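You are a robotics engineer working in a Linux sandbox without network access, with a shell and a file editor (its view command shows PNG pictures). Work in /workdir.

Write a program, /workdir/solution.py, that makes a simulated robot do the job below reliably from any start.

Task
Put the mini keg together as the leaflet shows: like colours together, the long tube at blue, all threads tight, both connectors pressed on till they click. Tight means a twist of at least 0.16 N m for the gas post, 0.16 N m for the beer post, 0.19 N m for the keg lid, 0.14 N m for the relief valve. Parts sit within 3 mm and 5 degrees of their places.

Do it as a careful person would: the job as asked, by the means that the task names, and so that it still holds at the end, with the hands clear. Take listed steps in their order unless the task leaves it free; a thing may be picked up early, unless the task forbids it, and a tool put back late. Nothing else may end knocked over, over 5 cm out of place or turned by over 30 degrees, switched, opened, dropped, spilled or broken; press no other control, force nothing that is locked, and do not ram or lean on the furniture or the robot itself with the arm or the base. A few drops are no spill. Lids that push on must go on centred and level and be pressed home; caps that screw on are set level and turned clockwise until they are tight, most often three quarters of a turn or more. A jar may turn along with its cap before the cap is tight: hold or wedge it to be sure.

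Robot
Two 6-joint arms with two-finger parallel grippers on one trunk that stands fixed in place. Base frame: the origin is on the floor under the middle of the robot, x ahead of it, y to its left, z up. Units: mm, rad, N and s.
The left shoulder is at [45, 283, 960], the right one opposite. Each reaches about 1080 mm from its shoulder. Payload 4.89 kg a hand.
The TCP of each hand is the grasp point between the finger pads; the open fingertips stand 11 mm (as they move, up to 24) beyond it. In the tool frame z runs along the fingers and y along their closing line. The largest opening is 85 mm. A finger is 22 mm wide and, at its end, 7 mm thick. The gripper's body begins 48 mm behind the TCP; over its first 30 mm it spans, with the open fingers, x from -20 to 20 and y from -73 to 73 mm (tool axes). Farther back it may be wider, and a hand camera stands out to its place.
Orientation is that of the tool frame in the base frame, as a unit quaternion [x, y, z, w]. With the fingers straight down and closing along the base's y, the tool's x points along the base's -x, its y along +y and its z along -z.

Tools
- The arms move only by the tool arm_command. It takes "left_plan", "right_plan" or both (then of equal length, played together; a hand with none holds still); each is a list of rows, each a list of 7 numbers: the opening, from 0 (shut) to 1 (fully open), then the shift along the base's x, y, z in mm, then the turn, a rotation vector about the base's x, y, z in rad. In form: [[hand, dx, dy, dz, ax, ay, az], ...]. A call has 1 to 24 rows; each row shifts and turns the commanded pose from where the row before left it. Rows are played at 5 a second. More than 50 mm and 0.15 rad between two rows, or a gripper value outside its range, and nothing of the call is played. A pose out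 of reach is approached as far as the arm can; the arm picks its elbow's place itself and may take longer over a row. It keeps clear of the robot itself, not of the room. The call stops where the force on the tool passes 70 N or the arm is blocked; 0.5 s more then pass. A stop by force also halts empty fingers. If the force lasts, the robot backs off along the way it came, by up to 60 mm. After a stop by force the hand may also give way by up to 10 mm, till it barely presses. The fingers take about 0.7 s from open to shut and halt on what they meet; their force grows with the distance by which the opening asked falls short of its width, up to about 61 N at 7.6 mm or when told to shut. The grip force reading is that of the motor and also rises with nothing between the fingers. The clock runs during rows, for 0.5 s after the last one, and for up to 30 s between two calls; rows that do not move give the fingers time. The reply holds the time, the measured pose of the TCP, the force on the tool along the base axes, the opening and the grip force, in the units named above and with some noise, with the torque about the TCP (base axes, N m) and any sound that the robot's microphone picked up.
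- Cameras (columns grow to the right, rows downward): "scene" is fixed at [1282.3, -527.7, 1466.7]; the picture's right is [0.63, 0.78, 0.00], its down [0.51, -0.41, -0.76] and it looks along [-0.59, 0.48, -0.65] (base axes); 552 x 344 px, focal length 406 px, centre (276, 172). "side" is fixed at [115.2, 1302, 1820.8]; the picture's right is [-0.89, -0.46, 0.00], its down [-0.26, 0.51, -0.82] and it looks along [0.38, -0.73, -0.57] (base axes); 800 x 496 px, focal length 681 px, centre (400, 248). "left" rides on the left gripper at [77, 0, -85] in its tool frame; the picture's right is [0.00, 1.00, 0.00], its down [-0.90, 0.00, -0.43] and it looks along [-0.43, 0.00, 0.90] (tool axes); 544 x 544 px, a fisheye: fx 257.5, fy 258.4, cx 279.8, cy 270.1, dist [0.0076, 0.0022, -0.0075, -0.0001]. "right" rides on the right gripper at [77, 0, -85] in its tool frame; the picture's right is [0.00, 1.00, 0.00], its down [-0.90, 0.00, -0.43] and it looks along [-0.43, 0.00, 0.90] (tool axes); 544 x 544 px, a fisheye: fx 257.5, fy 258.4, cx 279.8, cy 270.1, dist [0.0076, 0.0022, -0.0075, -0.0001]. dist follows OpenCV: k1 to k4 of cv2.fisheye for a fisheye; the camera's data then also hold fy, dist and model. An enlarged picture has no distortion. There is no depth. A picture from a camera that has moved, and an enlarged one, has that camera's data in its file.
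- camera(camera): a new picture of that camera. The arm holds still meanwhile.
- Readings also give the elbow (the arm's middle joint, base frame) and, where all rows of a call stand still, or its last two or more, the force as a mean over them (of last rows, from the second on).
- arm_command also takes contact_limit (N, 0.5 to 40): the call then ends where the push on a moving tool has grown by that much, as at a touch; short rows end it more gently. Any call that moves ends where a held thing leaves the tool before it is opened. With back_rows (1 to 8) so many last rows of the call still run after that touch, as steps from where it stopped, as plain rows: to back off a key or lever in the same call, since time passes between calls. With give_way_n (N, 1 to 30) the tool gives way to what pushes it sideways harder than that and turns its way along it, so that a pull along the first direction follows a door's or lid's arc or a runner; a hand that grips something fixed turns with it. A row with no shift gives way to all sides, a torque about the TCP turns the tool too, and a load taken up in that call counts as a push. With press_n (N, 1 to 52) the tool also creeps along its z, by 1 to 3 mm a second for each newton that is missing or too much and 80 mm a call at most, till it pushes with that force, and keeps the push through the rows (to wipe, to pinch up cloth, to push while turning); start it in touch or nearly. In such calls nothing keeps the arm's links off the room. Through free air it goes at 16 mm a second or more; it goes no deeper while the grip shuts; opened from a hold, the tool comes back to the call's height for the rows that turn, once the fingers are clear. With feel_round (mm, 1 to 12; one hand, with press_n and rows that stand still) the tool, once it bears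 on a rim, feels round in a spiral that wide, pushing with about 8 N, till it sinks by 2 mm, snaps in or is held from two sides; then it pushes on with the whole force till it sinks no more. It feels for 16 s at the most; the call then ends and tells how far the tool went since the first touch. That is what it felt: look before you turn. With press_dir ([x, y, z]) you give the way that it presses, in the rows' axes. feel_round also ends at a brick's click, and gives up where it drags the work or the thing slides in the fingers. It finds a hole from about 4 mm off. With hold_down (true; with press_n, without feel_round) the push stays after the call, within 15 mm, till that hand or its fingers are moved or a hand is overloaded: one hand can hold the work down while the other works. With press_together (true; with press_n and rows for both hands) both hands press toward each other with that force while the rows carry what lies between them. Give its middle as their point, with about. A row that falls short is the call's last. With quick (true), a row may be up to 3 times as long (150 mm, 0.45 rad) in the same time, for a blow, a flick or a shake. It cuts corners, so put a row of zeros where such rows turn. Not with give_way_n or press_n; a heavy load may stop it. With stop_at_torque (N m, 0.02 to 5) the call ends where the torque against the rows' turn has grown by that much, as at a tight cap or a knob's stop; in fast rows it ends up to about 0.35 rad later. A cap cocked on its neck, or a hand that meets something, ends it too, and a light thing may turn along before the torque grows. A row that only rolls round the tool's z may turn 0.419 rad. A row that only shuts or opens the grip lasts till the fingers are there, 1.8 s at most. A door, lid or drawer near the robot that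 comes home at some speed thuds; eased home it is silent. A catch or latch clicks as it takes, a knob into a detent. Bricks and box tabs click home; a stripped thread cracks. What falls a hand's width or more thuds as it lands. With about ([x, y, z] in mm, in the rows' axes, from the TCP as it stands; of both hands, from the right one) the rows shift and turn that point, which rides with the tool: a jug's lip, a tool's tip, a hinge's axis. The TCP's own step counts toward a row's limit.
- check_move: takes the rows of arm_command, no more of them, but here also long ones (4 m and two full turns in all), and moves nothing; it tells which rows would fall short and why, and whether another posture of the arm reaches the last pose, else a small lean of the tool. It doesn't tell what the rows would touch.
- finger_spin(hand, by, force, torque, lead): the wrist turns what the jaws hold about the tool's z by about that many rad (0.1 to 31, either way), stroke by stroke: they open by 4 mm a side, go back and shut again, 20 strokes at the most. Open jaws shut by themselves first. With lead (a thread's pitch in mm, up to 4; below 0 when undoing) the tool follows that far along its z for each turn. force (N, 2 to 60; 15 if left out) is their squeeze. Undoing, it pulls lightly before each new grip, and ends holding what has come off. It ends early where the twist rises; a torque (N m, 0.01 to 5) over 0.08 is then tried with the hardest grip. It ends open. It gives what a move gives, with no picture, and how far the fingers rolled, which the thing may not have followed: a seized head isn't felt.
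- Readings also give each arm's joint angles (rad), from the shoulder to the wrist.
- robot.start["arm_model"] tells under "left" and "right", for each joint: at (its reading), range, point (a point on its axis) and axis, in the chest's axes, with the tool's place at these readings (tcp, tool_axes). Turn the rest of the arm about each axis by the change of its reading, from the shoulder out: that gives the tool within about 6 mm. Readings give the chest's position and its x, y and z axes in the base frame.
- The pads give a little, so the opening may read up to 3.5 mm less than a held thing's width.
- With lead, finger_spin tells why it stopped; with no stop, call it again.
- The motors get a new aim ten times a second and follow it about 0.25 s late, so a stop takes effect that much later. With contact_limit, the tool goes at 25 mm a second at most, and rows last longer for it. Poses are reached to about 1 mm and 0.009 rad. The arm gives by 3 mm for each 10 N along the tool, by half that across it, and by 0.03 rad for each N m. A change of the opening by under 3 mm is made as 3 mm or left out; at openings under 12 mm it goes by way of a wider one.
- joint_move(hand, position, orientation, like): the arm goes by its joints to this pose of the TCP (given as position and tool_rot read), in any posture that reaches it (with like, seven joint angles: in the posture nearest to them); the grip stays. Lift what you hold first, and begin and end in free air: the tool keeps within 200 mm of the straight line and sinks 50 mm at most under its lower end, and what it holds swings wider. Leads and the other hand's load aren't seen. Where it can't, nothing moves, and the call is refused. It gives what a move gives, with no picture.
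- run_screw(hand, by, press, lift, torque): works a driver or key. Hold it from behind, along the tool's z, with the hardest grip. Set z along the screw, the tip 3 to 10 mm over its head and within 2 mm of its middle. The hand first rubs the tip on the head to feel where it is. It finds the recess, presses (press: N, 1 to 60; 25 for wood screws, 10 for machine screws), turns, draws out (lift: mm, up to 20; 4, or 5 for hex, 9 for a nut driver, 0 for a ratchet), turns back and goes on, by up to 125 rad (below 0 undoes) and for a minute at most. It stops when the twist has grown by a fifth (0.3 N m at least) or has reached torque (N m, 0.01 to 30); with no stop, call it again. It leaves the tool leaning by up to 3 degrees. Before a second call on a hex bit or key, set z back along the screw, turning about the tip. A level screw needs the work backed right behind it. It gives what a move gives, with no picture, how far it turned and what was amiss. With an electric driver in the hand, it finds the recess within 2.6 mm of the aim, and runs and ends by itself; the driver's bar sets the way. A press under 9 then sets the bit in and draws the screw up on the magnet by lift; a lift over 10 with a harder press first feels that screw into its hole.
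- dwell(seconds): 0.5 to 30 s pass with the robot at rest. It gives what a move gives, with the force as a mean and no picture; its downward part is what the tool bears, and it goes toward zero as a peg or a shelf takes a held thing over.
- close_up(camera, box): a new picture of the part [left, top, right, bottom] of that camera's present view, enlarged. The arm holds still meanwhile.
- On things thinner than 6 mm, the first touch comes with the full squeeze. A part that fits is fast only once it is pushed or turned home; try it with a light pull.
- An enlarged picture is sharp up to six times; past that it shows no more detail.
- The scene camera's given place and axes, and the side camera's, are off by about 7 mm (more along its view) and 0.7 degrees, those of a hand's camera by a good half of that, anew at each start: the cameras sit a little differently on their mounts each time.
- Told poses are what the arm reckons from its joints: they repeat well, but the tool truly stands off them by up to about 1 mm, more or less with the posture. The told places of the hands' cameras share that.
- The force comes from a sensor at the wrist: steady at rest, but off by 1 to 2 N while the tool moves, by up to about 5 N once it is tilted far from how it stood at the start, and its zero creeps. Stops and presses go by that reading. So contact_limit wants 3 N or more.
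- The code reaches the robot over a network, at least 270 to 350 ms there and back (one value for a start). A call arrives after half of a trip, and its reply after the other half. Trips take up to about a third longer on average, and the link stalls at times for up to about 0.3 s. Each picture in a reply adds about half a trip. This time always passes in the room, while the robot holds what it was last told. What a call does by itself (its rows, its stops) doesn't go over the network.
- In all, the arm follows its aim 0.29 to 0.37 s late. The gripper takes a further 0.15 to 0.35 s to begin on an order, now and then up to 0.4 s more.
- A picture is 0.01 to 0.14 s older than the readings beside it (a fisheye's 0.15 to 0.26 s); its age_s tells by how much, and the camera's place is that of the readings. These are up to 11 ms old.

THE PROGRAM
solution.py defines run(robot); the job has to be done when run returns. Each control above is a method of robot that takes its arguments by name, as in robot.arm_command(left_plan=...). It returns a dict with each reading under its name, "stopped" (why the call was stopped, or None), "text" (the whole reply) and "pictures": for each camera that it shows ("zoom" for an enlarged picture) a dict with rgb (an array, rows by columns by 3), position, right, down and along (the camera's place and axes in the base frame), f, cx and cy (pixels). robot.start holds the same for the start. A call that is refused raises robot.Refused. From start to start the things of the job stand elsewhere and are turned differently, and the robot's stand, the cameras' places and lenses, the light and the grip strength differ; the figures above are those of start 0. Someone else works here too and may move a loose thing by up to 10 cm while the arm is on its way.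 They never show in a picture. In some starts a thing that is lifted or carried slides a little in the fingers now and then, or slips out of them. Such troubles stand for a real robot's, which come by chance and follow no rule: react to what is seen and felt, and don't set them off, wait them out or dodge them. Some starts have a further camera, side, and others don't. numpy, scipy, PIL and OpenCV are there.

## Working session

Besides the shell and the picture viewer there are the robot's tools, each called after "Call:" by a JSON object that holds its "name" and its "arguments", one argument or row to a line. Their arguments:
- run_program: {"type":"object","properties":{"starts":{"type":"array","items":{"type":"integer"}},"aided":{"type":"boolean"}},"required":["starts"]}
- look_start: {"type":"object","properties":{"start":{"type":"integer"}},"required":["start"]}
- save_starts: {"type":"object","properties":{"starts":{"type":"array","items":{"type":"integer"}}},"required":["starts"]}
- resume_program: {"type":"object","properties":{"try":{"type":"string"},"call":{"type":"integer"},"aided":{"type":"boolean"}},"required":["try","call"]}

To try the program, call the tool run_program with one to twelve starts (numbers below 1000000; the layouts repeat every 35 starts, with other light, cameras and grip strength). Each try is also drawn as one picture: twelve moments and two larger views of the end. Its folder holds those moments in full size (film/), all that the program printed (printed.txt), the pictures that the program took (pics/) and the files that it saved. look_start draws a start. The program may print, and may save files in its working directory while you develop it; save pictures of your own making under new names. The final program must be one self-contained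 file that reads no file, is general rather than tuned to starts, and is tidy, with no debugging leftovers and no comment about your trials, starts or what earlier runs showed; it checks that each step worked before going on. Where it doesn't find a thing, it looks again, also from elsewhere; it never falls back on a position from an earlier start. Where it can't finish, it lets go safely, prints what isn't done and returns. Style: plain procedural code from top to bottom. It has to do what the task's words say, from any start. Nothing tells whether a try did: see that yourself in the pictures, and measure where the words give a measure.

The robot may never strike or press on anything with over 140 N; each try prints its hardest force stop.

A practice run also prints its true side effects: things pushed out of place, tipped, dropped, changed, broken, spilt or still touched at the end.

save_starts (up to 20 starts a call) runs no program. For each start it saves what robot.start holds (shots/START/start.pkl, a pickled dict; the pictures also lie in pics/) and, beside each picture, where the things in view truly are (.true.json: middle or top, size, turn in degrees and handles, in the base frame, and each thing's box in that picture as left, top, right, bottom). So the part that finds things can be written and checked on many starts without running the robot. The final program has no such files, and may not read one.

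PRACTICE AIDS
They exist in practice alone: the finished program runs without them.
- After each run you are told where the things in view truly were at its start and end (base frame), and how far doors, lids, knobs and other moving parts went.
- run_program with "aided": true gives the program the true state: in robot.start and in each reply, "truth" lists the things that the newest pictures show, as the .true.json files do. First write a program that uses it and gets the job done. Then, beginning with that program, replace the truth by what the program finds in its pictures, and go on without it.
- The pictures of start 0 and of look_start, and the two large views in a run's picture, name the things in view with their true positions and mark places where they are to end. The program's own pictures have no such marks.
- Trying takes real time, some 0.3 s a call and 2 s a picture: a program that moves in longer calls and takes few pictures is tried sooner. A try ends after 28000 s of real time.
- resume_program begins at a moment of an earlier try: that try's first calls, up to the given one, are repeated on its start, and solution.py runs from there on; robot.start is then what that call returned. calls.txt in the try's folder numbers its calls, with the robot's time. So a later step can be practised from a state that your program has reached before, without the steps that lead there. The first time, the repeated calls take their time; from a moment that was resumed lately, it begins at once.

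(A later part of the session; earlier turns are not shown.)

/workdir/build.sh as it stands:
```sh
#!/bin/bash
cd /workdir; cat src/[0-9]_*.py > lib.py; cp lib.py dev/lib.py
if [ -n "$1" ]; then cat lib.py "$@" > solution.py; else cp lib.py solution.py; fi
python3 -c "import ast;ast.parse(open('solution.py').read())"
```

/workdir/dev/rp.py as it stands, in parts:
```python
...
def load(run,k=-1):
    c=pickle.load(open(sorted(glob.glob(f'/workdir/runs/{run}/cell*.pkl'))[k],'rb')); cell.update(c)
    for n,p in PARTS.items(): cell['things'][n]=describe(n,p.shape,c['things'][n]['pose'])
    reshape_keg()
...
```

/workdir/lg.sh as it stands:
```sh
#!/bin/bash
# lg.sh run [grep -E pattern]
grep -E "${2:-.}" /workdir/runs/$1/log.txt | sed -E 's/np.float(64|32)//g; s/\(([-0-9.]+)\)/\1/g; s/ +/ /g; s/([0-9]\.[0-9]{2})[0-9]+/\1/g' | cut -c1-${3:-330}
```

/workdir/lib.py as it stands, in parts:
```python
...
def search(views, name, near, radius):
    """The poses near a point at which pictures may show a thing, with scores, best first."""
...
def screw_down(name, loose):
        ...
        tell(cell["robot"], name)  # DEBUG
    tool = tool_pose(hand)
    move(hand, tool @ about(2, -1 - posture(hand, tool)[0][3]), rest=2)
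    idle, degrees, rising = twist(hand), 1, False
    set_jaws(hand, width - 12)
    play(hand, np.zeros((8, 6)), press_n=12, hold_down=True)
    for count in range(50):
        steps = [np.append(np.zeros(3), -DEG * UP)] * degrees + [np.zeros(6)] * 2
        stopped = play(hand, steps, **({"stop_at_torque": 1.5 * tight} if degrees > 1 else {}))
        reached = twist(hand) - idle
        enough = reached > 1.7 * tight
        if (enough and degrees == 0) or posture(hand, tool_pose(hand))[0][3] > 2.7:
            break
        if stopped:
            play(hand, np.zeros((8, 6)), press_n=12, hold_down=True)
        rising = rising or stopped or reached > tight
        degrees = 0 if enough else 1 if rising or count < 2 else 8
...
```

```bash
cd /workdir && ./build.sh exp/common.py; export OMP_NUM_THREADS=1 OPENBLAS_NUM_THREADS=1; timeout 500 python3 dev/fake.py 024_start23/cell0085.pkl 2>&1 | tail -2; cp solution.py dev/sol_043.py
```

```text
The keg is put together.
sim time 679.7000000000018
```

Call:
{"name": "run_program", "arguments": {
  "starts": [148,149,150,151,152,153,154,155,156,157,158,159]
}}

```text
start 148: the program ran to its end; ended at 1705 s after 640 calls; force stops 0; side effects: none; picture: runs/043_start148/film.png
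truly, at the start (base frame, mm): mini keg middle [803.0, 40.0, 817.0], turned 59.0 degrees; short dip tube middle [893.0, 247.0, 770.0], turned -130.0 degrees; poppet middle [734.0, 325.0, 754.0], turned 77.0 degrees; long dip tube middle [909.0, -375.0, 819.0], turned -96.0 degrees; poppet middle [789.0, -244.0, 754.0], turned 84.0 degrees; gas post middle [917.0, 297.0, 762.0], turned -133.0 degrees; gas connector middle [676.0, 370.0, 756.0], turned -162.0 degrees; beer post middle [954.0, -252.0, 756.0], turned 50.0 degrees; beer connector middle [729.0, -252.0, 759.0], turned 56.0 degrees; keg lid middle [830.0, 266.0, 764.0], turned -26.0 degrees; relief valve middle [732.0, -345.0, 762.0], turned -83.0 degrees; gas fitting board middle [821.0, 322.0, 753.0], turned -93.0 degrees; beer fitting board middle [824.0, -326.0, 762.0], turned -96.0 degrees
truly, at the end (base frame, mm): mini keg middle [779.0, 55.0, 817.0], turned 46.0 degrees; short dip tube middle [773.0, -3.0, 875.0], turned -113.0 degrees; poppet middle [773.0, -2.0, 906.0], turned -12.0 degrees; long dip tube middle [837.0, 64.0, 826.0], turned -50.0 degrees; poppet middle [837.0, 64.0, 906.0], turned 31.0 degrees; gas post middle [773.0, -3.0, 904.0], turned 88.0 degrees; gas connector middle [766.0, 4.0, 925.0], turned 46.0 degrees; beer post middle [837.0, 64.0, 903.0], turned 106.0 degrees; beer connector middle [829.0, 70.0, 925.0], turned 46.0 degrees; keg lid middle [758.0, 75.0, 896.0], turned -35.0 degrees; relief valve middle [758.0, 75.0, 914.0], turned 168.0 degrees; kitchen scale tare button middle [415.0, -714.0, 839.0], slid to -0.0 (shut 0.0, open 2.0)
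truly, parts that move: kitchen scale tare button slides from 0 (shut) to 2 (open) mm: -0 at the start, -0 to -0 on the way, -0 at the end

start 149: the program ran to its end; ended at 1626 s after 610 calls; force stops 0; side effects: none; picture: runs/043_start149/film.png
truly, at the start (base frame, mm): mini keg middle [798.0, -15.0, 817.0], turned 107.0 degrees; short dip tube middle [875.0, 369.0, 770.0], turned -170.0 degrees; poppet middle [775.0, 372.0, 754.0], turned -40.0 degrees; long dip tube middle [866.0, -340.0, 819.0], turned -86.0 degrees; poppet middle [896.0, -327.0, 754.0], turned -54.0 degrees; gas post middle [924.0, 309.0, 763.0], turned 166.0 degrees; gas connector middle [683.0, 355.0, 760.0], turned 112.0 degrees; beer post middle [651.0, -379.0, 763.0], turned 82.0 degrees; beer connector middle [733.0, -223.0, 756.0], turned 56.0 degrees; keg lid middle [671.0, 219.0, 761.0], turned -116.0 degrees; relief valve middle [923.0, -239.0, 753.0], turned 40.0 degrees; gas fitting board middle [793.0, 298.0, 753.0], turned -90.0 degrees
truly, at the end (base frame, mm): mini keg middle [790.0, -26.0, 817.0], turned 107.0 degrees; short dip tube middle [838.0, -60.0, 875.0], turned 19.0 degrees; poppet middle [838.0, -59.0, 906.0], turned 91.0 degrees; long dip tube middle [811.0, 29.0, 826.0], turned -64.0 degrees; poppet middle [811.0, 29.0, 906.0], turned 61.0 degrees; gas post middle [837.0, -59.0, 904.0], turned -169.0 degrees; gas connector middle [828.0, -62.0, 925.0], turned 107.0 degrees; beer post middle [811.0, 29.0, 904.0], turned -173.0 degrees; beer connector middle [801.0, 26.0, 925.0], turned 106.0 degrees; keg lid middle [763.0, -34.0, 896.0], turned -126.0 degrees; relief valve middle [763.0, -34.0, 914.0], turned 56.0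 degrees; kitchen scale tare button middle [365.0, -714.0, 839.0], slid to -0.0 (shut 0.0, open 2.0)
truly, parts that move: kitchen scale tare button slides from 0 (shut) to 2 (open) mm: -0 at the start, -0 to -0 on the way, -0 at the end

start 150: the program ran to its end; ended at 1633 s after 624 calls; force stops 0; side effects: none; picture: runs/043_start150/film.png
truly, at the start (base frame, mm): mini keg middle [799.0, 1.0, 817.0], turned 109.0 degrees; short dip tube middle [875.0, 371.0, 770.0], turned -161.0 degrees; poppet middle [734.0, 239.0, 755.0], turned -173.0 degrees; long dip tube middle [857.0, -311.0, 819.0], turned -94.0 degrees; poppet middle [806.0, -267.0, 754.0], turned -69.0 degrees; gas post middle [944.0, 364.0, 753.0], turned 2.0 degrees; gas connector middle [773.0, 409.0, 760.0], turned 123.0 degrees; beer post middle [737.0, -276.0, 763.0], turned -144.0 degrees; beer connector middle [654.0, -228.0, 759.0], turned 120.0 degrees; keg lid middle [659.0, 288.0, 761.0], turned -124.0 degrees; relief valve middle [764.0, -193.0, 762.0], turned 178.0 degrees; gas fitting board middle [778.0, 363.0, 753.0], turned -88.0 degrees; beer fitting board middle [770.0, -265.0, 762.0], turned -94.0 degrees
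truly, at the end (base frame, mm): mini keg middle [778.0, -10.0, 817.0], turned 109.0 degrees; short dip tube middle [827.0, -41.0, 875.0], turned 162.0 degrees; poppet middle [827.0, -42.0, 906.0], turned -62.0 degrees; long dip tube middle [797.0, 45.0, 826.0], turned 160.0 degrees; poppet middle [797.0, 45.0, 906.0], turned -168.0 degrees; gas post middle [827.0, -42.0, 903.0], turned 79.0 degrees; gas connector middle [818.0, -45.0, 925.0], turned 108.0 degrees; beer post middle [797.0, 45.0, 904.0], turned 140.0 degrees; beer connector middle [787.0, 42.0, 925.0], turned 108.0 degrees; keg lid middle [751.0, -19.0, 896.0], turned -138.0 degrees; relief valve middle [751.0, -19.0, 914.0], turned -174.0 degrees; kitchen scale tare button middle [365.0, -664.0, 839.0], slid to -0.0 (shut 0.0, open 2.0); kitchen scale middle [420.0, -750.0, 829.0], turned 180.0 degrees; sponge middle [660.0, -690.0, 836.0], turned 0.0 degrees
truly, parts that move: kitchen scale tare button slides from 0 (shut) to 2 (open) mm: -0 at the start, -0 to -0 on the way, -0 at the end

start 151: the program ran to its end; ended at 1791 s after 685 calls; force stops 0; side effects: none; picture: runs/043_start151/film.png
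truly, at the start (base frame, mm): mini keg middle [852.0, -36.0, 817.0], turned 149.0 degrees; short dip tube middle [935.0, 319.0, 770.0], turned -73.0 degrees; poppet middle [938.0, 270.0, 754.0], turned 31.0 degrees; long dip tube middle [920.0, -360.0, 819.0], turned -90.0 degrees; poppet middle [753.0, -224.0, 745.0], turned 1.0 degrees; gas post middle [828.0, 295.0, 762.0], turned -160.0 degrees; gas connector middle [722.0, 368.0, 756.0], turned -159.0 degrees; beer post middle [868.0, -201.0, 753.0], turned -126.0 degrees; beer connector middle [735.0, -297.0, 760.0], turned -111.0 degrees; keg lid middle [918.0, 193.0, 762.0], turned -42.0 degrees; relief valve middle [736.0, -410.0, 753.0], turned 168.0 degrees; beer fitting board middle [830.0, -320.0, 762.0], turned -90.0 degrees
truly, at the end (base frame, mm): mini keg middle [841.0, -39.0, 817.0], turned 144.0 degrees; short dip tube middle [899.0, -37.0, 875.0], turned 141.0 degrees; poppet middle [900.0, -38.0, 906.0], turned 132.0 degrees; long dip tube middle [825.0, 17.0, 826.0], turned -24.0 degrees; poppet middle [825.0, 17.0, 906.0], turned 55.0 degrees; gas post middle [899.0, -37.0, 903.0], turned 55.0 degrees; gas connector middle [893.0, -45.0, 925.0], turned 143.0 degrees; beer post middle [825.0, 18.0, 904.0], turned 33.0 degrees; beer connector middle [819.0, 10.0, 925.0], turned 143.0 degrees; keg lid middle [824.0, -61.0, 896.0], turned -73.0 degrees; relief valve middle [824.0, -61.0, 914.0], turned -71.0 degrees; kitchen scale tare button middle [415.0, -714.0, 839.0], slid to -0.0 (shut 0.0, open 2.0)
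truly, parts that move: kitchen scale tare button slides from 0 (shut) to 2 (open) mm: -0 at the start, -0 to -0 on the way, -0 at the end

start 152: the program ran to its end; ended at 1601 s after 617 calls; force stops 0; side effects: none; picture: runs/043_start152/film.png
truly, at the start (base frame, mm): mini keg middle [843.0, 53.0, 817.0], turned -96.0 degrees; short dip tube middle [915.0, 342.0, 770.0], turned -172.0 degrees; poppet middle [882.0, 397.0, 745.0], turned -79.0 degrees; long dip tube middle [883.0, -331.0, 819.0], turned -93.0 degrees; poppet middle [854.0, -351.0, 754.0], turned -98.0 degrees; gas post middle [742.0, 408.0, 753.0], turned 99.0 degrees; gas connector middle [635.0, 325.0, 755.0], turned 159.0 degrees; beer post middle [755.0, -194.0, 756.0], turned 37.0 degrees; beer connector middle [745.0, -312.0, 760.0], turned -159.0 degrees; keg lid middle [864.0, 259.0, 764.0], turned 149.0 degrees; relief valve middle [839.0, -247.0, 762.0], turned 85.0 degrees
truly, at the end (base frame, mm): mini keg middle [812.0, 52.0, 817.0], turned -111.0 degrees; short dip tube middle [795.0, 108.0, 875.0], turned 70.0 degrees; poppet middle [795.0, 108.0, 906.0], turned -27.0 degrees; long dip tube middle [762.0, 22.0, 826.0], turned -150.0 degrees; poppet middle [761.0, 23.0, 906.0], turned 151.0 degrees; gas post middle [795.0, 108.0, 904.0], turned 167.0 degrees; gas connector middle [804.0, 104.0, 925.0], turned -113.0 degrees; beer post middle [762.0, 22.0, 904.0], turned -108.0 degrees; beer connector middle [771.0, 19.0, 925.0], turned -112.0 degrees; keg lid middle [838.0, 42.0, 896.0], turned 163.0 degrees; relief valve middle [838.0, 42.0, 914.0], turned 3.0 degrees; kitchen scale tare button middle [365.0, -664.0, 839.0], slid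 to -0.0 (shut 0.0, open 2.0); kitchen scale middle [420.0, -750.0, 829.0], turned 180.0 degrees; sponge middle [660.0, -690.0, 836.0], turned 0.0 degrees
truly, parts that move: kitchen scale tare button slides from 0 (shut) to 2 (open) mm: -0 at the start, -0 to -0 on the way, -0 at the end; pizza box lid turns from 90 (shut) to 0 (open) degrees: 0 at the start, 0 to 0 on the way, 0 at the end; pizza box left lid wing turns from 90 (shut) to 0 (open) degrees: 0 at the start, 0 to 0 on the way, 0 at the end

start 153: the program ran to its end; ended at 1867 s after 713 calls; force stops 0; side effects: none; picture: runs/043_start153/film.png
truly, at the start (base frame, mm): mini keg middle [733.0, 65.0, 817.0], turned -167.0 degrees; short dip tube middle [924.0, 295.0, 761.0], turned -138.0 degrees; poppet middle [877.0, 340.0, 754.0], turned 57.0 degrees; long dip tube middle [875.0, -319.0, 819.0], turned -95.0 degrees; poppet middle [821.0, -258.0, 754.0], turned 150.0 degrees; gas post middle [759.0, 422.0, 753.0], turned 45.0 degrees; gas connector middle [647.0, 384.0, 758.0], turned 81.0 degrees; beer post middle [846.0, -168.0, 753.0], turned 114.0 degrees; beer connector middle [682.0, -360.0, 756.0], turned -91.0 degrees; keg lid middle [798.0, 286.0, 764.0], turned 124.0 degrees; relief valve middle [682.0, -257.0, 762.0], turned 110.0 degrees; gas fitting board middle [763.0, 317.0, 753.0], turned -80.0 degrees
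truly, at the end (base frame, mm): mini keg middle [734.0, 65.0, 817.0], turned -168.0 degrees; short dip tube middle [772.0, 109.0, 875.0], turned -76.0 degrees; poppet middle [772.0, 109.0, 906.0], turned -42.0 degrees; long dip tube middle [681.0, 91.0, 826.0], turned 33.0 degrees; poppet middle [682.0, 90.0, 906.0], turned -140.0 degrees; gas post middle [771.0, 110.0, 904.0], turned 172.0 degrees; gas connector middle [773.0, 100.0, 925.0], turned -168.0 degrees; beer post middle [681.0, 91.0, 903.0], turned -175.0 degrees; beer connector middle [684.0, 81.0, 925.0], turned -168.0 degrees; keg lid middle [739.0, 38.0, 896.0], turned 100.0 degrees; relief valve middle [739.0, 38.0, 914.0], turned 132.0 degrees; kitchen scale tare button middle [365.0, -664.0, 839.0], slid to -0.0 (shut 0.0, open 2.0); kitchen scale middle [420.0, -750.0, 829.0], turned 180.0 degrees; sponge middle [660.0, -690.0, 836.0], turned 0.0 degrees
truly, parts that move: kitchen scale tare button slides from 0 (shut) to 2 (open) mm: -0 at the start, -0 to -0 on the way, -0 at the end

start 154: the program ran to its end; ended at 1516 s after 581 calls; force stops 0; side effects: none; picture: runs/043_start154/film.png
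truly, at the start (base frame, mm): mini keg middle [791.0, 10.0, 817.0], turned -41.0 degrees; short dip tube middle [883.0, 348.0, 770.0], turned 82.0 degrees; poppet middle [798.0, 262.0, 755.0], turned -39.0 degrees; long dip tube middle [859.0, -317.0, 819.0], turned -91.0 degrees; poppet middle [797.0, -228.0, 754.0], turned 73.0 degrees; gas post middle [755.0, 392.0, 763.0], turned -179.0 degrees; gas connector middle [673.0, 399.0, 758.0], turned 160.0 degrees; beer post middle [666.0, -332.0, 762.0], turned -29.0 degrees; beer connector middle [632.0, -270.0, 757.0], turned -105.0 degrees; keg lid middle [707.0, 280.0, 762.0], turned 142.0 degrees; relief valve middle [645.0, -210.0, 762.0], turned -118.0 degrees; gas fitting board middle [823.0, 353.0, 753.0], turned -87.0 degrees; beer fitting board middle [770.0, -275.0, 762.0], turned -91.0 degrees
truly, at the end (base frame, mm): mini keg middle [791.0, 10.0, 817.0], turned -42.0 degrees; short dip tube middle [733.0, 14.0, 875.0], turned 53.0 degrees; poppet middle [734.0, 14.0, 906.0], turned -50.0 degrees; long dip tube middle [802.0, -47.0, 826.0], turned -89.0 degrees; poppet middle [802.0, -46.0, 906.0], turned 175.0 degrees; gas post middle [733.0, 14.0, 904.0], turned 62.0 degrees; gas connector middle [740.0, 21.0, 925.0], turned -42.0 degrees; beer post middle [802.0, -47.0, 904.0], turned -47.0 degrees; beer connector middle [809.0, -40.0, 925.0], turned -41.0 degrees; keg lid middle [810.0, 31.0, 896.0], turned 126.0 degrees; relief valve middle [810.0, 31.0, 914.0], turned 118.0 degrees; kitchen scale tare button middle [365.0, -664.0, 839.0], slid to -0.0 (shut 0.0, open 2.0); kitchen scale middle [420.0, -750.0, 829.0], turned 180.0 degrees; sponge middle [660.0, -690.0, 836.0], turned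 0.0 degrees
truly, parts that move: kitchen scale tare button slides from 0 (shut) to 2 (open) mm: -0 at the start, -0 to -0 on the way, -0 at the end; pizza box back wall turns from 90 (shut) to 0 (open) degrees: -0 at the start, -0 to -0 on the way, -0 at the end; pizza box left back ear turns from 90 (shut) to 0 (open) degrees: 0 at the start, 0 to 0 on the way, 0 at the end; pizza box left side turns from 90 (shut) to 0 (open) degrees: 0 at the start, 0 to 0 on the way, 0 at the end

start 155: the program ran to its end; ended at 1806 s after 709 calls; force stops 0; side effects: none; picture: runs/043_start155/film.png
truly, at the start (base frame, mm): mini keg middle [813.0, 70.0, 817.0], turned 14.0 degrees; short dip tube middle [924.0, 412.0, 770.0], turned -47.0 degrees; poppet middle [826.0, 338.0, 754.0], turned 134.0 degrees; long dip tube middle [940.0, -337.0, 819.0], turned -98.0 degrees; poppet middle [942.0, -290.0, 754.0], turned 36.0 degrees; gas post middle [752.0, 304.0, 762.0], turned 39.0 degrees; gas connector middle [828.0, 463.0, 755.0], turned 27.0 degrees; beer post middle [725.0, -173.0, 753.0], turned 112.0 degrees; beer connector middle [793.0, -382.0, 752.0], turned -88.0 degrees; keg lid middle [907.0, 317.0, 764.0], turned 20.0 degrees; relief valve middle [761.0, -285.0, 762.0], turned 165.0 degrees
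truly, at the end (base frame, mm): mini keg middle [788.0, 91.0, 817.0], turned 14.0 degrees; short dip tube middle [752.0, 44.0, 875.0], turned -91.0 degrees; poppet middle [752.0, 45.0, 906.0], turned 139.0 degrees; long dip tube middle [842.0, 66.0, 826.0], turned -152.0 degrees; poppet middle [842.0, 66.0, 906.0], turned 168.0 degrees; gas post middle [752.0, 45.0, 903.0], turned 86.0 degrees; gas connector middle [750.0, 54.0, 925.0], turned 13.0 degrees; beer post middle [842.0, 66.0, 904.0], turned -39.0 degrees; beer connector middle [839.0, 76.0, 925.0], turned 13.0 degrees; keg lid middle [782.0, 118.0, 896.0], turned -1.0 degrees; relief valve middle [782.0, 118.0, 914.0], turned 68.0 degrees; kitchen scale tare button middle [415.0, -664.0, 839.0], slid to -0.0 (shut 0.0, open 2.0); kitchen scale middle [470.0, -750.0, 829.0], turned 180.0 degrees
truly, parts that move: kitchen scale tare button slides from 0 (shut) to 2 (open) mm: -0 at the start, -0 to -0 on the way, -0 at the end; pizza box left side turns from 90 (shut) to 0 (open) degrees: 0 at the start, 0 to 0 on the way, 0 at the end

start 156: the program ran to its end; ended at 1635 s after 631 calls; force stops 0; side effects: none; picture: runs/043_start156/film.png
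truly, at the start (base frame, mm): mini keg middle [753.0, -61.0, 817.0], turned 116.0 degrees; short dip tube middle [910.0, 245.0, 770.0], turned 24.0 degrees; poppet middle [819.0, 324.0, 755.0], turned 139.0 degrees; long dip tube middle [871.0, -418.0, 819.0], turned -90.0 degrees; poppet middle [709.0, -289.0, 755.0], turned 53.0 degrees; gas post middle [661.0, 181.0, 756.0], turned -134.0 degrees; gas connector middle [774.0, 292.0, 758.0], turned 74.0 degrees; beer post middle [634.0, -324.0, 756.0], turned 179.0 degrees; beer connector middle [718.0, -392.0, 760.0], turned -131.0 degrees; keg lid middle [789.0, 140.0, 764.0], turned -177.0 degrees; relief valve middle [959.0, -449.0, 753.0], turned -136.0 degrees; gas fitting board middle [802.0, 201.0, 753.0], turned -88.0 degrees; beer fitting board middle [781.0, -378.0, 762.0], turned -90.0 degrees
truly, at the end (base frame, mm): mini keg middle [747.0, -61.0, 817.0], turned 108.0 degrees; short dip tube middle [796.0, -93.0, 875.0], turned 156.0 degrees; poppet middle [796.0, -93.0, 906.0], turned -121.0 degrees; long dip tube middle [767.0, -6.0, 826.0], turned -120.0 degrees; poppet middle [768.0, -6.0, 906.0], turned 60.0 degrees; gas post middle [796.0, -93.0, 904.0], turned -138.0 degrees; gas connector middle [786.0, -96.0, 925.0], turned 108.0 degrees; beer post middle [767.0, -6.0, 903.0], turned 132.0 degrees; beer connector middle [759.0, -9.0, 926.0], turned 108.0 degrees; keg lid middle [721.0, -69.0, 896.0], turned 169.0 degrees; relief valve middle [721.0, -69.0, 914.0], turned 172.0 degrees; kitchen scale tare button middle [365.0, -764.0, 839.0], slid to -0.0 (shut 0.0, open 2.0)
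truly, parts that move: kitchen scale tare button slides from 0 (shut) to 2 (open) mm: -0 at the start, -0 to -0 on the way, -0 at the end; pizza box lid turns from 90 (shut) to 0 (open) degrees: 0 at the start, 0 to 0 on the way, 0 at the end; pizza box back wall turns from 90 (shut) to 0 (open) degrees: -0 at the start, -0 to -0 on the way, -0 at the end; pizza box left back ear turns from 90 (shut) to 0 (open) degrees: 0 at the start, 0 to 0 on the way, 0 at the end; pizza box left lid wing turns from 90 (shut) to 0 (open) degrees: 0 at the start, 0 to 0 on the way, 0 at the end; pizza box left side turns from 90 (shut) to 0 (open) degrees: 0 at the start, 0 to 0 on the way, 0 at the end

start 157: the program ran to its end; ended at 1749 s after 685 calls; force stops 0; side effects: none; picture: runs/043_start157/film.png
truly, at the start (base frame, mm): mini keg middle [802.0, 23.0, 817.0], turned -47.0 degrees; short dip tube middle [917.0, 422.0, 761.0], turned 145.0 degrees; poppet middle [852.0, 327.0, 754.0], turned -57.0 degrees; long dip tube middle [895.0, -255.0, 819.0], turned -68.0 degrees; poppet middle [679.0, -294.0, 754.0], turned 118.0 degrees; gas post middle [637.0, 397.0, 756.0], turned -166.0 degrees; gas connector middle [726.0, 334.0, 760.0], turned -21.0 degrees; beer post middle [800.0, -269.0, 762.0], turned -81.0 degrees; beer connector middle [744.0, -161.0, 754.0], turned 89.0 degrees; keg lid middle [763.0, 258.0, 764.0], turned -5.0 degrees; relief valve middle [907.0, -339.0, 753.0], turned -139.0 degrees; gas fitting board middle [780.0, 330.0, 753.0], turned -90.0 degrees
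truly, at the end (base frame, mm): mini keg middle [802.0, 23.0, 817.0], turned -47.0 degrees; short dip tube middle [745.0, 32.0, 875.0], turned -34.0 degrees; poppet middle [744.0, 32.0, 906.0], turned -26.0 degrees; long dip tube middle [807.0, -35.0, 826.0], turned 58.0 degrees; poppet middle [807.0, -35.0, 906.0], turned -176.0 degrees; gas post middle [745.0, 32.0, 904.0], turned 43.0 degrees; gas connector middle [752.0, 39.0, 925.0], turned -47.0 degrees; beer post middle [807.0, -35.0, 904.0], turned -103.0 degrees; beer connector middle [815.0, -29.0, 925.0], turned -47.0 degrees; keg lid middle [823.0, 42.0, 896.0], turned -6.0 degrees; relief valve middle [823.0, 42.0, 914.0], turned 111.0 degrees; kitchen scale tare button middle [365.0, -664.0, 839.0], slid to -0.0 (shut 0.0, open 2.0); kitchen scale middle [420.0, -750.0, 829.0], turned 180.0 degrees; sponge middle [660.0, -690.0, 836.0], turned 0.0 degrees
truly, parts that move: kitchen scale tare button slides from 0 (shut) to 2 (open) mm: -0 at the start, -0 to -0 on the way, -0 at the end

start 158: the program ran to its end; ended at 1572 s after 589 calls; force stops 0; side effects: none; picture: runs/043_start158/film.png
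truly, at the start (base frame, mm): mini keg middle [751.0, -21.0, 817.0], turned 73.0 degrees; short dip tube middle [879.0, 388.0, 770.0], turned 161.0 degrees; poppet middle [827.0, 286.0, 755.0], turned 12.0 degrees; long dip tube middle [875.0, -323.0, 819.0], turned -98.0 degrees; poppet middle [936.0, -307.0, 745.0], turned 171.0 degrees; gas post middle [795.0, 335.0, 763.0], turned -76.0 degrees; gas connector middle [755.0, 396.0, 760.0], turned 127.0 degrees; beer post middle [813.0, -170.0, 753.0], turned 49.0 degrees; beer connector middle [666.0, -312.0, 759.0], turned 170.0 degrees; keg lid middle [669.0, 308.0, 761.0], turned 28.0 degrees; relief valve middle [692.0, -193.0, 762.0], turned -12.0 degrees; gas fitting board middle [804.0, 371.0, 753.0], turned -80.0 degrees; beer fitting board middle [792.0, -271.0, 762.0], turned -98.0 degrees
truly, at the end (base frame, mm): mini keg middle [751.0, -20.0, 817.0], turned 72.0 degrees; short dip tube middle [771.0, -75.0, 875.0], turned 145.0 degrees; poppet middle [771.0, -75.0, 906.0], turned 104.0 degrees; long dip tube middle [799.0, 12.0, 826.0], turned -128.0 degrees; poppet middle [799.0, 12.0, 906.0], turned -143.0 degrees; gas post middle [771.0, -75.0, 904.0], turned 98.0 degrees; gas connector middle [761.0, -72.0, 925.0], turned 71.0 degrees; beer post middle [799.0, 12.0, 904.0], turned 96.0 degrees; beer connector middle [790.0, 15.0, 925.0], turned 73.0 degrees; keg lid middle [724.0, -12.0, 896.0], turned 6.0 degrees; relief valve middle [724.0, -12.0, 914.0], turned -1.0 degrees; kitchen scale tare button middle [365.0, -664.0, 839.0], slid to -0.0 (shut 0.0, open 2.0); kitchen scale middle [420.0, -750.0, 829.0], turned 180.0 degrees; sponge middle [660.0, -690.0, 836.0], turned 0.0 degrees
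truly, parts that move: kitchen scale tare button slides from 0 (shut) to 2 (open) mm: -0 at the start, -0 to -0 on the way, -0 at the end; pizza box left side turns from 90 (shut) to 0 (open) degrees: 0 at the start, 0 to 0 on the way, 0 at the end

start 159: the program ran to its end; ended at 1551 s after 593 calls; force stops 0; side effects: none; picture: runs/043_start159/film.png
truly, at the start (base frame, mm): mini keg middle [815.0, -66.0, 817.0], turned -60.0 degrees; short dip tube middle [958.0, 332.0, 770.0], turned 165.0 degrees; poppet middle [768.0, 375.0, 749.0], turned -9.0 degrees; long dip tube middle [940.0, -347.0, 819.0], turned -75.0 degrees; poppet middle [854.0, -299.0, 754.0], turned 42.0 degrees; gas post middle [963.0, 283.0, 763.0], turned 46.0 degrees; gas connector middle [716.0, 206.0, 756.0], turned -1.0 degrees; beer post middle [685.0, -300.0, 756.0], turned -146.0 degrees; beer connector middle [750.0, -380.0, 760.0], turned -2.0 degrees; keg lid middle [814.0, 245.0, 764.0], turned 161.0 degrees; relief valve middle [762.0, -302.0, 762.0], turned 44.0 degrees; gas fitting board middle [829.0, 276.0, 753.0], turned -99.0 degrees
truly, at the end (base frame, mm): mini keg middle [816.0, -66.0, 817.0], turned -61.0 degrees; short dip tube middle [762.0, -43.0, 875.0], turned 119.0 degrees; poppet middle [763.0, -42.0, 906.0], turned -26.0 degrees; long dip tube middle [807.0, -123.0, 826.0], turned 80.0 degrees; poppet middle [807.0, -123.0, 906.0], turned 153.0 degrees; gas post middle [762.0, -43.0, 903.0], turned -134.0 degrees; gas connector middle [771.0, -38.0, 925.0], turned -60.0 degrees; beer post middle [807.0, -124.0, 904.0], turned -92.0 degrees; beer connector middle [816.0, -119.0, 925.0], turned -62.0 degrees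; keg lid middle [841.0, -52.0, 896.0], turned -65.0 degrees; relief valve middle [841.0, -52.0, 914.0], turned -46.0 degrees; kitchen scale tare button middle [415.0, -714.0, 839.0], slid to -0.0 (shut 0.0, open 2.0)
truly, parts that move: kitchen scale tare button slides from 0 (shut) to 2 (open) mm: -0 at the start, -0 to -0 on the way, -0 at the end
```

```bash
cd /workdir; for s in $(seq 148 159); do echo -n "$s: "; ./lg.sh 043_start$s 'NOT SEEN|DROPPED|FAILED|ASKEW|LOST|SLIPPED|SHOVE|PINCH|ROOM|move keg|Stopped|together' 44 | tr '\n' ';'; echo; done; cat > dev/m3.py <<'E'
# keg pose over the saved cells of runs
import sys,glob,pickle,numpy as np
for run in sys.argv[1:]:
    o=[]
    for f in sorted(glob.glob(f'/workdir/runs/{run}/cell*.pkl')):
        P=pickle.load(open(f,'rb'))['things']['keg']['pose']; o.append('%d:%.0f,%.0f,%.0f'%(int(f[-8:-4]),P[0,3],P[1,3],np.degrees(np.arctan2(P[1,0],P[0,0]))))
    print(run,' '.join(o))
E
python3 dev/m3.py 043_start148 043_start152 043_start156 043_start151; ./lg.sh 043_start156 . 130 | tail -16
```

```text
148:  move keg [-20. 5. 0.] 1.54 left;The keg is put together.;
149:  move keg [-10. -10. 0.] 1.53 left; SLIPPED;The keg is put together.;
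150:  move keg [-20. -10. 0.] 1.52 left; SLIPPED;The keg is put together.;
151:  move keg [-80. -15. 0.] 1.54 left; move keg [-50. -5. 0.] 1.51 right; DROPPED; SLIPPED; move keg [69.83 7.86 0. ] 0.61 right;The keg is put together.;
152:  move keg [-25. 10. 0.] 2.12 left; KEG LOST 0.13; move keg [-20. 5. 0.] 1.87 right;The keg is put together.;
153:  TAKE FAILED; TAKE FAILED;The keg is put together.;
154: The keg is put together.;
155:  move keg [-30. 15. 0.] 1.50 left; move keg [-25. 15. 0.] 1.50 left; SLIPPED;The keg is put together.;
156: The keg is put together.;
157:  SET FAILED; DROPPED; KEG LOST 0.0; ASKEW beer post;The keg is put together.;
158: The keg is put together.;
159: The keg is put together.;
043_start148 89:804,40,59 141:784,46,59 173:783,46,59 226:784,46,59 275:783,46,59 319:784,46,59 356:784,47,59 408:779,56,46 437:779,56,46 470:779,56,46 501:778,55,47 532:779,56,46 563:779,56,46 580:778,56,46 614:779,56,46 631:779,56,46
043_start152 88:845,53,-96 135:821,59,-95 171:821,59,-95 200:821,59,-95 233:821,59,-95 270:821,59,-95 306:821,59,-95 364:830,47,-111 413:813,51,-111 443:813,51,-111 475:813,52,-111 513:813,51,-111 545:812,51,-112 560:813,51,-112 592:812,51,-111 608:813,52,-111
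043_start156 78:754,-61,116 125:754,-61,116 158:754,-61,116 189:754,-62,116 221:753,-61,116 272:754,-62,116 308:754,-61,116 365:747,-60,108 398:747,-61,109 430:747,-61,108 481:747,-61,108 521:747,-61,108 553:747,-62,108 571:747,-61,108 602:747,-61,108 622:747,-60,108
043_start151 88:852,-35,149 154:772,-48,149 187:771,-48,149 258:772,-48,149 311:771,-48,149 347:772,-49,149 389:772,-48,149 437:771,-44,144 467:770,-45,144 494:771,-45,144 524:771,-45,144 550:771,-44,144 586:771,-45,144 602:771,-45,144 632:771,-44,144 649:771,-45,144
 setting 1.2 53.98
 in hand beer connector 0.23 0.24 [0.94 0.14 0.78] [ 0.08 -0.16 0.72] 0.3
 keg 0.36 [ 0.24 -0.79 -0.02]
 lowered beer connector True 33.5 [-0.45 0.23 38.27] 0.3
 on seat beer connector 0.39 [ 0.02 0.39 -0.04] 0.33 [-0.1 -0.18 36.55] 1.4 69.6
 keg 0.28 [ 0.55 0.31 -0.04]
 pressed 15 False
 pressed 28 False
 pressed 38 False
 pressed 45 False
 pressed 52 True
 on seat beer connector 0.42 [ 0.09 0.3 -0.33] 0.3 [-0.01 0.37 23.86] 2.3 -0.7
DONE beer connector
 on seat gas connector 0.43 [ 0.01 -0.16 -0.21] 0.23 [ 0.6 -0.21 23.19] 1.4 -1.9
 on seat beer connector 0.37 [-0.27 -0.19 0.1 ] 0.31 [ 0.49 0.27 23.62] 2.4 -0.8
The keg is put together.
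```

```bash
cd /workdir && cat runs/03[2-8]_start*/log.txt runs/04[03]_start*/log.txt | grep "pressed.*True\|pressed 52" | sort | uniq -c; grep -l "pressed 52\|pressed 45 True" runs/0[34]*_start*/log.txt | sed 's/runs.//; s/.log.txt//' | tr '\n' ' '; echo; ./lg.sh 043_start156 'pressed.*True' 60; awk '$1>=603 && $1<=616' runs/043_start156/calls.log | grep -v close | cut -c1-215; echo; awk '$1>=306 && $1<=358' runs/043_start152/calls.log | grep -v close | sed 's/arm_c //; s/stop_at_torque/sat/; s/\[0. 0. 0.\]/0/g' | cut -c1-175
```

```text
     88   pressed 28 True
     41   pressed 38 True
      9   pressed 45 True
      1   pressed 52 False
      4   pressed 52 True
031_start28 032_start46 034_start76 036_start100 036_start101 036_start103 036_start108 036_start109 037_start119 038_start130 038_start133 040_start146 043_start156 043_start159 
 pressed 38 True
 pressed 52 True
603 1569.6 arm_c r x12 o39.0 [ -2.7 50.2 -45.6] [-0.56 0.21 -1.14] -> p[767.7 -6.6 990.4] f[-0.55 -0.08 1.5] t[0.0 -0.14 -0.01] w38.3 j-1.17
606 1572.7 arm_c {contact_limit: 10} r x2 o39.0 [-0.3 0.4 -3.1] [0. 0. 0.] -> p[766.7 -6.2 987.0] f[-0.8 -0.3 2.4] t[0.07 -0.11 0.0] w38.3 j-1.17
607 1574.0 arm_c {contact_limit: 10} r x2 o39.0 [0.7 0. 0.3] [0. 0. 0.] -> p[766.7 -6.2 987.1] f[-0.7 -0.3 2.3] t[0.08 -0.1 0.0] w38.3 j-1.17
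608 1575.4 arm_c {contact_limit: 10} r x2 o39.0 [0.7 0. 0.2] [0. 0. 0.] -> p[767.9 -6.4 988.1] f[-0.4 0.4 1.9] t[-0.03 -0.04 -0.01] w38.3 j-1.17
609 1578.0 arm_c {contact_limit: 6} r x8 o39.0 [ 0. 0. -31.3] [0. 0. 0.] -> p[767.9 -6.4 956.3] f[-0.5 0.7 1.4] t[-0.05 -0.05 0.02] w38.3 j-1.17
610 1579.9 arm_c r x3 o13.0 [0. 0. 0.] [0. 0. 0.] -> p[767.7 -6.3 956.7] f[-1.31 0.68 1.82] t[-0.06 0.02 0.01] w26.4 j-1.17
611 1582.8 arm_c r x10 o13.0 [0. 0. 0.] [-0. -0. -1.21] -> p[767.7 -6.4 956.9] f[-3.1 -2.4 4.7] t[0.0 0.1 0.01] w26.1 j0.05
612 1586.1 arm_c {press_n: 15} r x12 o13.0 [0. 0. 0.] [0. 0. 0.] -> p[767.7 -6.3 955.4] f[-4.07 -2.15 13.37] t[-0.07 0.09 -0.01] w26.1 j0.05
613 1589.5 arm_c {press_n: 28} r x12 o13.0 [0. 0. 0.] [0. 0. 0.] -> p[767.8 -6.0 949.3] f[-5.12 -1.87 24.55] t[0.01 -0.02 -0.01] w26.1 j0.05
614 1592.8 arm_c {press_n: 38} r x12 o13.0 [0. 0. 0.] [0. 0. 0.] -> p[768.3 -5.5 948.2] f[-6.91 -2.84 36.83] t[-0.06 -0.01 0.0] w26.1 j0.05
615 1596.2 arm_c {press_n: 45} r x12 o13.0 [0. 0. 0.] [0. 0. 0.] -> p[768.3 -5.6 946.7] f[-4.82 -1.56 44.03] t[-0.01 -0.08 0.0] w26.1 j0.05
616 1599.5 arm_c {press_n: 52} r x12 o13.0 [0. 0. 0.] [0. 0. 0.] -> p[767.7 -5.7 941.4] f[-9.38 -2.5 49.48] t[-0.09 0.03 -0.02] w26.1 j0.05 heard: snap

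307 656.2 l x19 o41.4 [-2.8 3.6 -8.8] [ 0.62 -0.68 -1.36] -> p[788.0 107.5 962.5] f[0.34 -0.1 -0.54] t[-0.01 -0.05 0.03] w41.1 j0.15
310 658.9 {contact_limit: 10} l x2 o41.4 [ 0.1 0.4 -4.5] 0 -> p[788.3 107.2 957.6] f[0.1 0.0 -0.4] t[-0.01 0.0 0.02] w41.1 j0.15
311 660.2 {contact_limit: 10} l x2 o41.4 [-0.2 0.7 0.4] 0 -> p[788.0 108.5 957.6] f[0.0 0.1 -0.1] t[-0.02 0.0 0.02] w41.1 j0.15
312 663.5 {contact_limit: 6} l x12 o41.4 [ 0. 0. -44.1] 0 -> p[788.5 108.5 913.2] f[0.1 0.0 -0.1] t[-0.01 0.01 0.03] w41.1 j0.15
313 730.7 finge {hand: left by: 25 lead: 1.5} -> p[788.1 107.9 910.5] f[0.21 0.04 0.02] t[-0.05 0.05 0.0] w40.7 j-2.64 fingers rolled: 18.5 | strokes: 7
314 736.4 l x24 o41.4 0 [0.03 0. 3.24] -> p[788.2 107.9 910.7] f[0.1 0.2 -0.1] t[-0.03 0.01 0.01] w40.7 j0.59
315 738.4 l x5 o41.4 0 [0. 0. 0.4] -> p[788.2 108.0 910.7] f[0.23 0.24 0.0] t[-0.04 0.03 0.01] w40.7 j1.00
316 740.5 l x3 o15.4 0 0 -> p[788.1 108.0 910.7] f[0.1 0.43 0.12] t[-0.06 0.0 0.0] w25.3 j1.00
317 743.0 {press_n: 12 hold_down: True} l x8 o15.4 0 0 -> p[788.1 108.0 910.7] f[-1.76 1.15 11.32] t[-0.02 0.17 -0.01] w25.3 j1.00
318 744.5 l x3 o15.4 0 [ 0. 0. -0.02] -> p[788.1 108.0 910.7] f[-1.98 1.17 12.95] t[-0.01 0.2 0.11] w25.3 j0.99
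319 746.1 l x3 o15.4 0 [ 0. 0. -0.02] -> p[788.1 108.0 910.7] f[-2.15 1.31 12.88] t[-0.04 0.14 0.11] w25.3 j0.97
320 747.6 l x3 o15.4 0 [ 0. 0. -0.02] -> p[788.1 108.0 910.7] f[-2.63 1.53 13.01] t[-0.02 0.1 0.13] w25.3 j0.95
321 750.9 {sat: 0.24} l x10 o15.4 0 [ 0. 0. -0.14] -> p[788.1 107.9 910.7] f[-2.59 1.25 13.02] t[-0.02 0.16 0.2] w25.3 j0.82
322 752.5 l x3 o15.4 0 [ 0. 0. -0.02] -> p[788.1 107.9 910.7] f[-2.77 1.36 13.07] t[0.0 0.19 0.24] w25.3 j0.80
323 754.0 l x3 o15.4 0 [ 0. 0. -0.02] -> p[788.2 107.9 910.6] f[-2.78 1.31 12.86] t[-0.03 0.18 0.24] w25.3 j0.78
324 755.5 l x3 o15.4 0 [ 0. 0. -0.02] -> p[788.2 107.9 910.6] f[-3.14 1.77 12.61] t[-0.19 0.08 0.26] w25.3 j0.76
325 757.1 l x3 o15.4 0 [ 0. 0. -0.02] -> p[788.3 107.9 910.6] f[-2.67 1.47 12.62] t[0.06 0.0 0.26] w25.3 j0.75
326 758.6 l x3 o15.4 0 [ 0. 0. -0.02] -> p[788.3 107.9 910.6] f[-2.5 1.33 12.86] t[-0.02 0.15 0.27] w25.3 j0.73
327 760.1 l x3 o15.4 0 [ 0. 0. -0.02] -> p[788.3 107.9 910.6] f[-2.39 1.42 12.84] t[-0.02 0.18 0.27] w25.3 j0.71
328 761.6 l x3 o15.4 0 [ 0. 0. -0.02] -> p[788.3 107.9 910.6] f[-2.86 1.43 12.8] t[-0.02 0.14 0.3] w25.3 j0.70
329 763.0 l x2 o15.4 0 0 -> p[788.3 107.9 910.6] f[-2.93 1.49 12.79] t[-0.04 0.11 0.26] w25.3 j0.70
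330 764.5 l x3 o15.4 0 [ 0. 0. -0.02] -> p[788.3 107.9 910.5] f[-3.21 1.57 12.65] t[-0.14 0.05 0.3] w25.3 j0.68
331 765.8 l x2 o15.4 0 0 -> p[788.4 107.9 910.5] f[-3.12 1.56 12.66] t[-0.19 0.09 0.3] w25.3 j0.68
332 768.2 l x3 o35.3 0 0 -> p[788.3 107.9 910.6] f[-0.11 0.24 0.03] t[-0.04 -0.01 0.02] w35.2 j0.68
333 770.3 l x6 o35.3 [ 0. 0. 55.] 0 -> p[788.2 107.9 959.3] f[0.0 0.2 -0.4] t[-0.03 -0.02 0.0] w35.2 j0.67
334 772.7 l x7 o35.3 [-12.2 -42.4 45.8] [ 0.48 -0.16 -0.38] -> p[776.4 65.4 1005.7] f[1.19 -0.27 -0.31] t[0.1 0.13 0.08] w35.2 j0.48
336 777.1 l x15 o35.3 [ 40.3 131.5 -42.9] [-1.13 0.68 0.89] -> p[817.1 196.9 962.9] f[-1.38 0.87 0.63] t[-0.04 -0.22 0.22] w35.2 j0.58
338 782.2 l x16 o41.4 [ -37.5 -180.3 -1. ] [ 0.63 -0.65 -0.92] -> p[779.8 16.9 961.3] f[0.52 0.04 -0.45] t[-0.03 0.03 0.01] w41.1 j0.25
341 784.9 {contact_limit: 10} l x2 o41.4 [ 0.3 -0.4 -3.4] 0 -> p[779.7 16.8 958.2] f[-0.5 0.2 0.3] t[-0.05 -0.08 0.01] w41.1 j0.25
342 788.2 {contact_limit: 6} l x12 o41.4 [ 0. 0. -44.1] 0 -> p[779.6 16.3 913.1] f[0.0 0.2 0.1] t[-0.04 -0.01 0.02] w41.1 j0.25
343 882.7 finge {hand: left by: 25 lead: 1.5} -> p[780.2 17.4 909.2] f[0.07 -0.34 -0.15] t[-0.01 0.0 -0.01] w40.5 j-1.89 fingers rolled: 18.919 | strokes: 10 | stopped: it tur
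344 888.2 l x23 o41.4 0 [-0.01 -0.01 2.89] -> p[780.5 17.7 909.1] f[0.32 0.19 -0.1] t[-0.07 -0.01 0.01] w40.5 j0.99
345 890.3 l x3 o15.4 0 0 -> p[780.5 17.5 909.2] f[0.44 -0.18 0.05] t[-0.07 0.02 0.02] w27.3 j0.99
346 892.9 {press_n: 12 hold_down: True} l x8 o15.4 0 0 -> p[780.5 17.5 909.2] f[-1.45 0.83 11.25] t[0.01 0.13 0.08] w27.3 j1.00
347 894.4 l x3 o15.4 0 [ 0. 0. -0.02] -> p[780.5 17.5 909.2] f[-1.59 0.74 12.76] t[0.02 0.14 0.29] w27.3 j0.99
348 895.7 l x2 o15.4 0 0 -> p[780.5 17.5 909.2] f[-1.78 0.8 12.69] t[0.03 0.17 0.28] w27.3 j0.99
349 897.2 l x3 o15.4 0 [ 0. 0. -0.02] -> p[780.5 17.5 909.2] f[-1.96 0.93 12.91] t[0.0 0.16 0.29] w27.3 j0.97
350 898.6 l x2 o15.4 0 0 -> p[780.5 17.5 909.2] f[-2.09 0.95 12.84] t[-0.01 0.14 0.31] w27.3 j0.97
351 900.7 l x3 o37.3 0 0 -> p[780.4 17.5 909.2] f[0.04 0.23 0.26] t[-0.05 -0.01 0.01] w37.6 j0.97
352 902.9 l x6 o37.3 [ 0. 0. 55.] 0 -> p[780.7 17.4 957.8] f[0.5 0.0 -0.2] t[-0.02 0.07 0.0] w37.6 j0.96
353 905.0 l x6 o37.3 [-41.3 30.1 43.8] [-0.19 -0.47 0.02] -> p[739.6 47.7 1001.5] f[-2.47 0.3 2.02] t[-0.04 -0.19 0.06] w37.6 j0.95
355 909.3 l x14 o37.3 [ 68.4 56.4 -36.4] [-0.57 1.22 0.65] -> p[807.5 104.1 965.3] f[-1.25 1.11 0.29] t[-0.12 -0.17 0.19] w37.6 j1.39
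357 912.9 l x9 o37.3 [ 24.1 41.8 -18.4] [-0. -0.31 -0.04] -> p[831.4 146.1 947.1] f[-1.54 1.51 0.82] t[-0.06 -0.26 0.25] w37.6 j1.27
```

```bash
cd /workdir; cat > dev/m4.py <<'E'
# tightening sequences: degrees turned while the twist was over 0.17
import glob,re,numpy as np
R=[]
for f in sorted(glob.glob('/workdir/runs/0*_start*/calls.log')):
    r=f.split('/')[3]
    if int(r[:3])<32 or int(r[:3]) in(33,34,35): continue
    seq=None; prev=0
    for l in open(f):
        m=re.search(r' o([\d.]+) \[.*?\] \[(.*?)\] -> p\[(.*?)\] f\[(.*?)\] t\[(.*?)\] w([\d.]+) j([-\d.]+)',l)
        if not m: continue
        t=float(m[5].split()[2])
        if 'hold_down' in l and seq is None: seq=[]; o=m[1]; idle=prev; j0=float(m[7]); n=l.split()[0]; z0=float(m[3].split()[2])
        if seq is not None:
            if m[1]!=o:
                a=np.array(seq); d=-np.diff(a[:,0])[a[:-1,1]>.15].sum()*57.3; R.append((round(d),r,n,o,' '.join('%d:%d'%(round((j0-j)*57.3),round(100*q)) for j,q,_ in seq[-16:]),round(z0-seq[-1][2],1))); seq=None
            else: seq.append((float(m[7]),t-idle,float(m[3].split()[2])))
        prev=t
print(len(R),np.percentile([r[0] for r in R],[50,75,90,97,100]),np.percentile([r[-1] for r in R],[50,90,100]))
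for r in sorted(R,reverse=True)[:12]: print(*r)
for r in R:
    if r[1][-3:] in('148','156','151') and r[3]=='15.4': print(*r)
E
python3 dev/m4.py; grep -h finge runs/043_start{148,156,151}/calls.log | grep 'lead: 1.5' | sed 's/{.*} -> //; s/f\[.*w/w/' | cut -c1-170
```

```text
262 [ 2.  11.  13.9 15.  24. ] [0.15 0.5  1.8 ]
24 037_start120 328 15.4 49:16 50:9 51:4 52:9 53:4 54:4 55:0 56:-1 57:-4 58:-12 59:-15 60:-2 61:16 61:22 62:37 62:35 1.5
18 043_start155 366 15.4 33:26 34:26 36:25 37:24 37:26 38:25 40:22 41:29 41:20 41:30 41:22 42:27 44:30 44:21 44:29 45:28 0.1
17 043_start149 423 45.8 0:1 1:16 1:18 3:16 10:29 11:29 12:32 13:34 13:31 14:30 15:34 15:30 17:35 17:32 17:36 17:35 0.0
17 038_start133 446 45.8 1:4 2:1 3:4 10:15 18:24 19:24 21:27 22:29 22:31 23:30 24:31 25:32 26:34 26:31 27:34 27:33 0.1
17 038_start133 319 15.4 35:22 36:27 37:30 37:22 38:30 38:24 38:28 40:30 40:20 41:29 41:24 42:29 42:23 42:25 44:34 44:30 0.6
17 037_start113 418 45.8 1:14 3:16 10:27 11:29 12:29 13:31 14:30 15:32 16:33 16:29 17:34 17:31 18:33 18:31 19:35 19:33 0.2
16 040_start140 385 15.4 28:-10 28:-15 29:-22 30:3 31:14 32:21 33:23 34:25 34:25 36:24 37:27 38:27 38:28 38:27 40:29 40:29 1.2
15 040_start141 528 45.8 0:-1 1:15 2:17 3:18 10:30 11:31 12:31 13:34 15:36 15:33 15:32 16:35 17:31 17:35 17:36 0.1
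15 040_start137 405 15.4 34:28 34:25 36:29 36:24 37:27 37:19 37:30 37:25 38:27 38:20 39:28 39:25 40:29 40:20 41:28 41:27 0.3
15 038_start131 400 45.8 0:-1 1:15 2:16 3:16 11:21 11:28 13:29 14:32 14:32 15:33 17:35 17:34 0.4
15 037_start115 509 45.8 4:21 5:21 6:22 6:25 7:24 9:27 10:27 11:29 11:28 12:31 13:35 13:31 14:35 14:31 15:35 15:36 0.2
15 036_start109 512 13.2 20:18 22:20 22:20 23:23 25:21 25:21 26:23 27:22 28:25 28:24 29:24 30:22 32:22 32:20 33:33 33:31 0.3
-6 043_start148 366 15.4 0:11 -1:9 -2:14 -3:15 -11:23 -11:23 -13:26 -14:23 -15:25 -15:28 -15:26 -17:29 -17:27 0.1
3 043_start148 394 15.4 0:4 1:28 1:23 2:28 2:22 3:26 3:27 4:55 4:51 0.1
0 043_start151 400 15.4 0:10 -1:9 -1:11 0.0
-14 043_start151 418 15.4 0:-1 -1:8 -2:9 -3:10 -11:16 -19:24 -19:24 -21:30 -21:27 -22:27 -23:29 -23:29 -25:32 -25:30 0.3
-9 043_start156 319 15.4 0:1 -1:8 -2:10 -3:12 -11:20 -11:21 -13:22 -14:23 -15:23 -15:24 -17:27 -18:24 -18:28 -18:21 -19:31 -19:29 0.1
-1 043_start156 350 15.4 0:0 -1:9 -2:7 -2:5 -11:-2 -13:-9 -13:-11 -13:22 -14:39 -14:39 1.1
362 863.6 finge p[791.1 -11.7 908.9] w38.5 j2.63 fingers rolled: 18.5 | strokes: 7
391 1019.4 finge p[837.4 64.7 909.9] w39.2 j-0.57 fingers rolled: 19.548 | strokes: 10 | stopped: it turns too hard or the strokes slip at about 0.76 N m
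315 737.1 finge p[805.5 -86.5 909.0] w38.3 j2.59 fingers rolled: 18.5 | strokes: 7
347 890.1 finge p[765.9 -5.2 910.0] w38.0 j0.95 fingers rolled: 18.815 | strokes: 10 | stopped: it turns too hard or the strokes slip at about 0.56 N m
397 968.7 finge p[829.5 -40.6 909.8] w39.2 j2.06 fingers rolled: 19.024 | strokes: 10 | stopped: it turns too hard or the strokes slip at about 0.71 N m
414 1072.9 finge p[754.1 11.2 909.3] w40.7 j2.60 fingers rolled: 18.326 | strokes: 7
```

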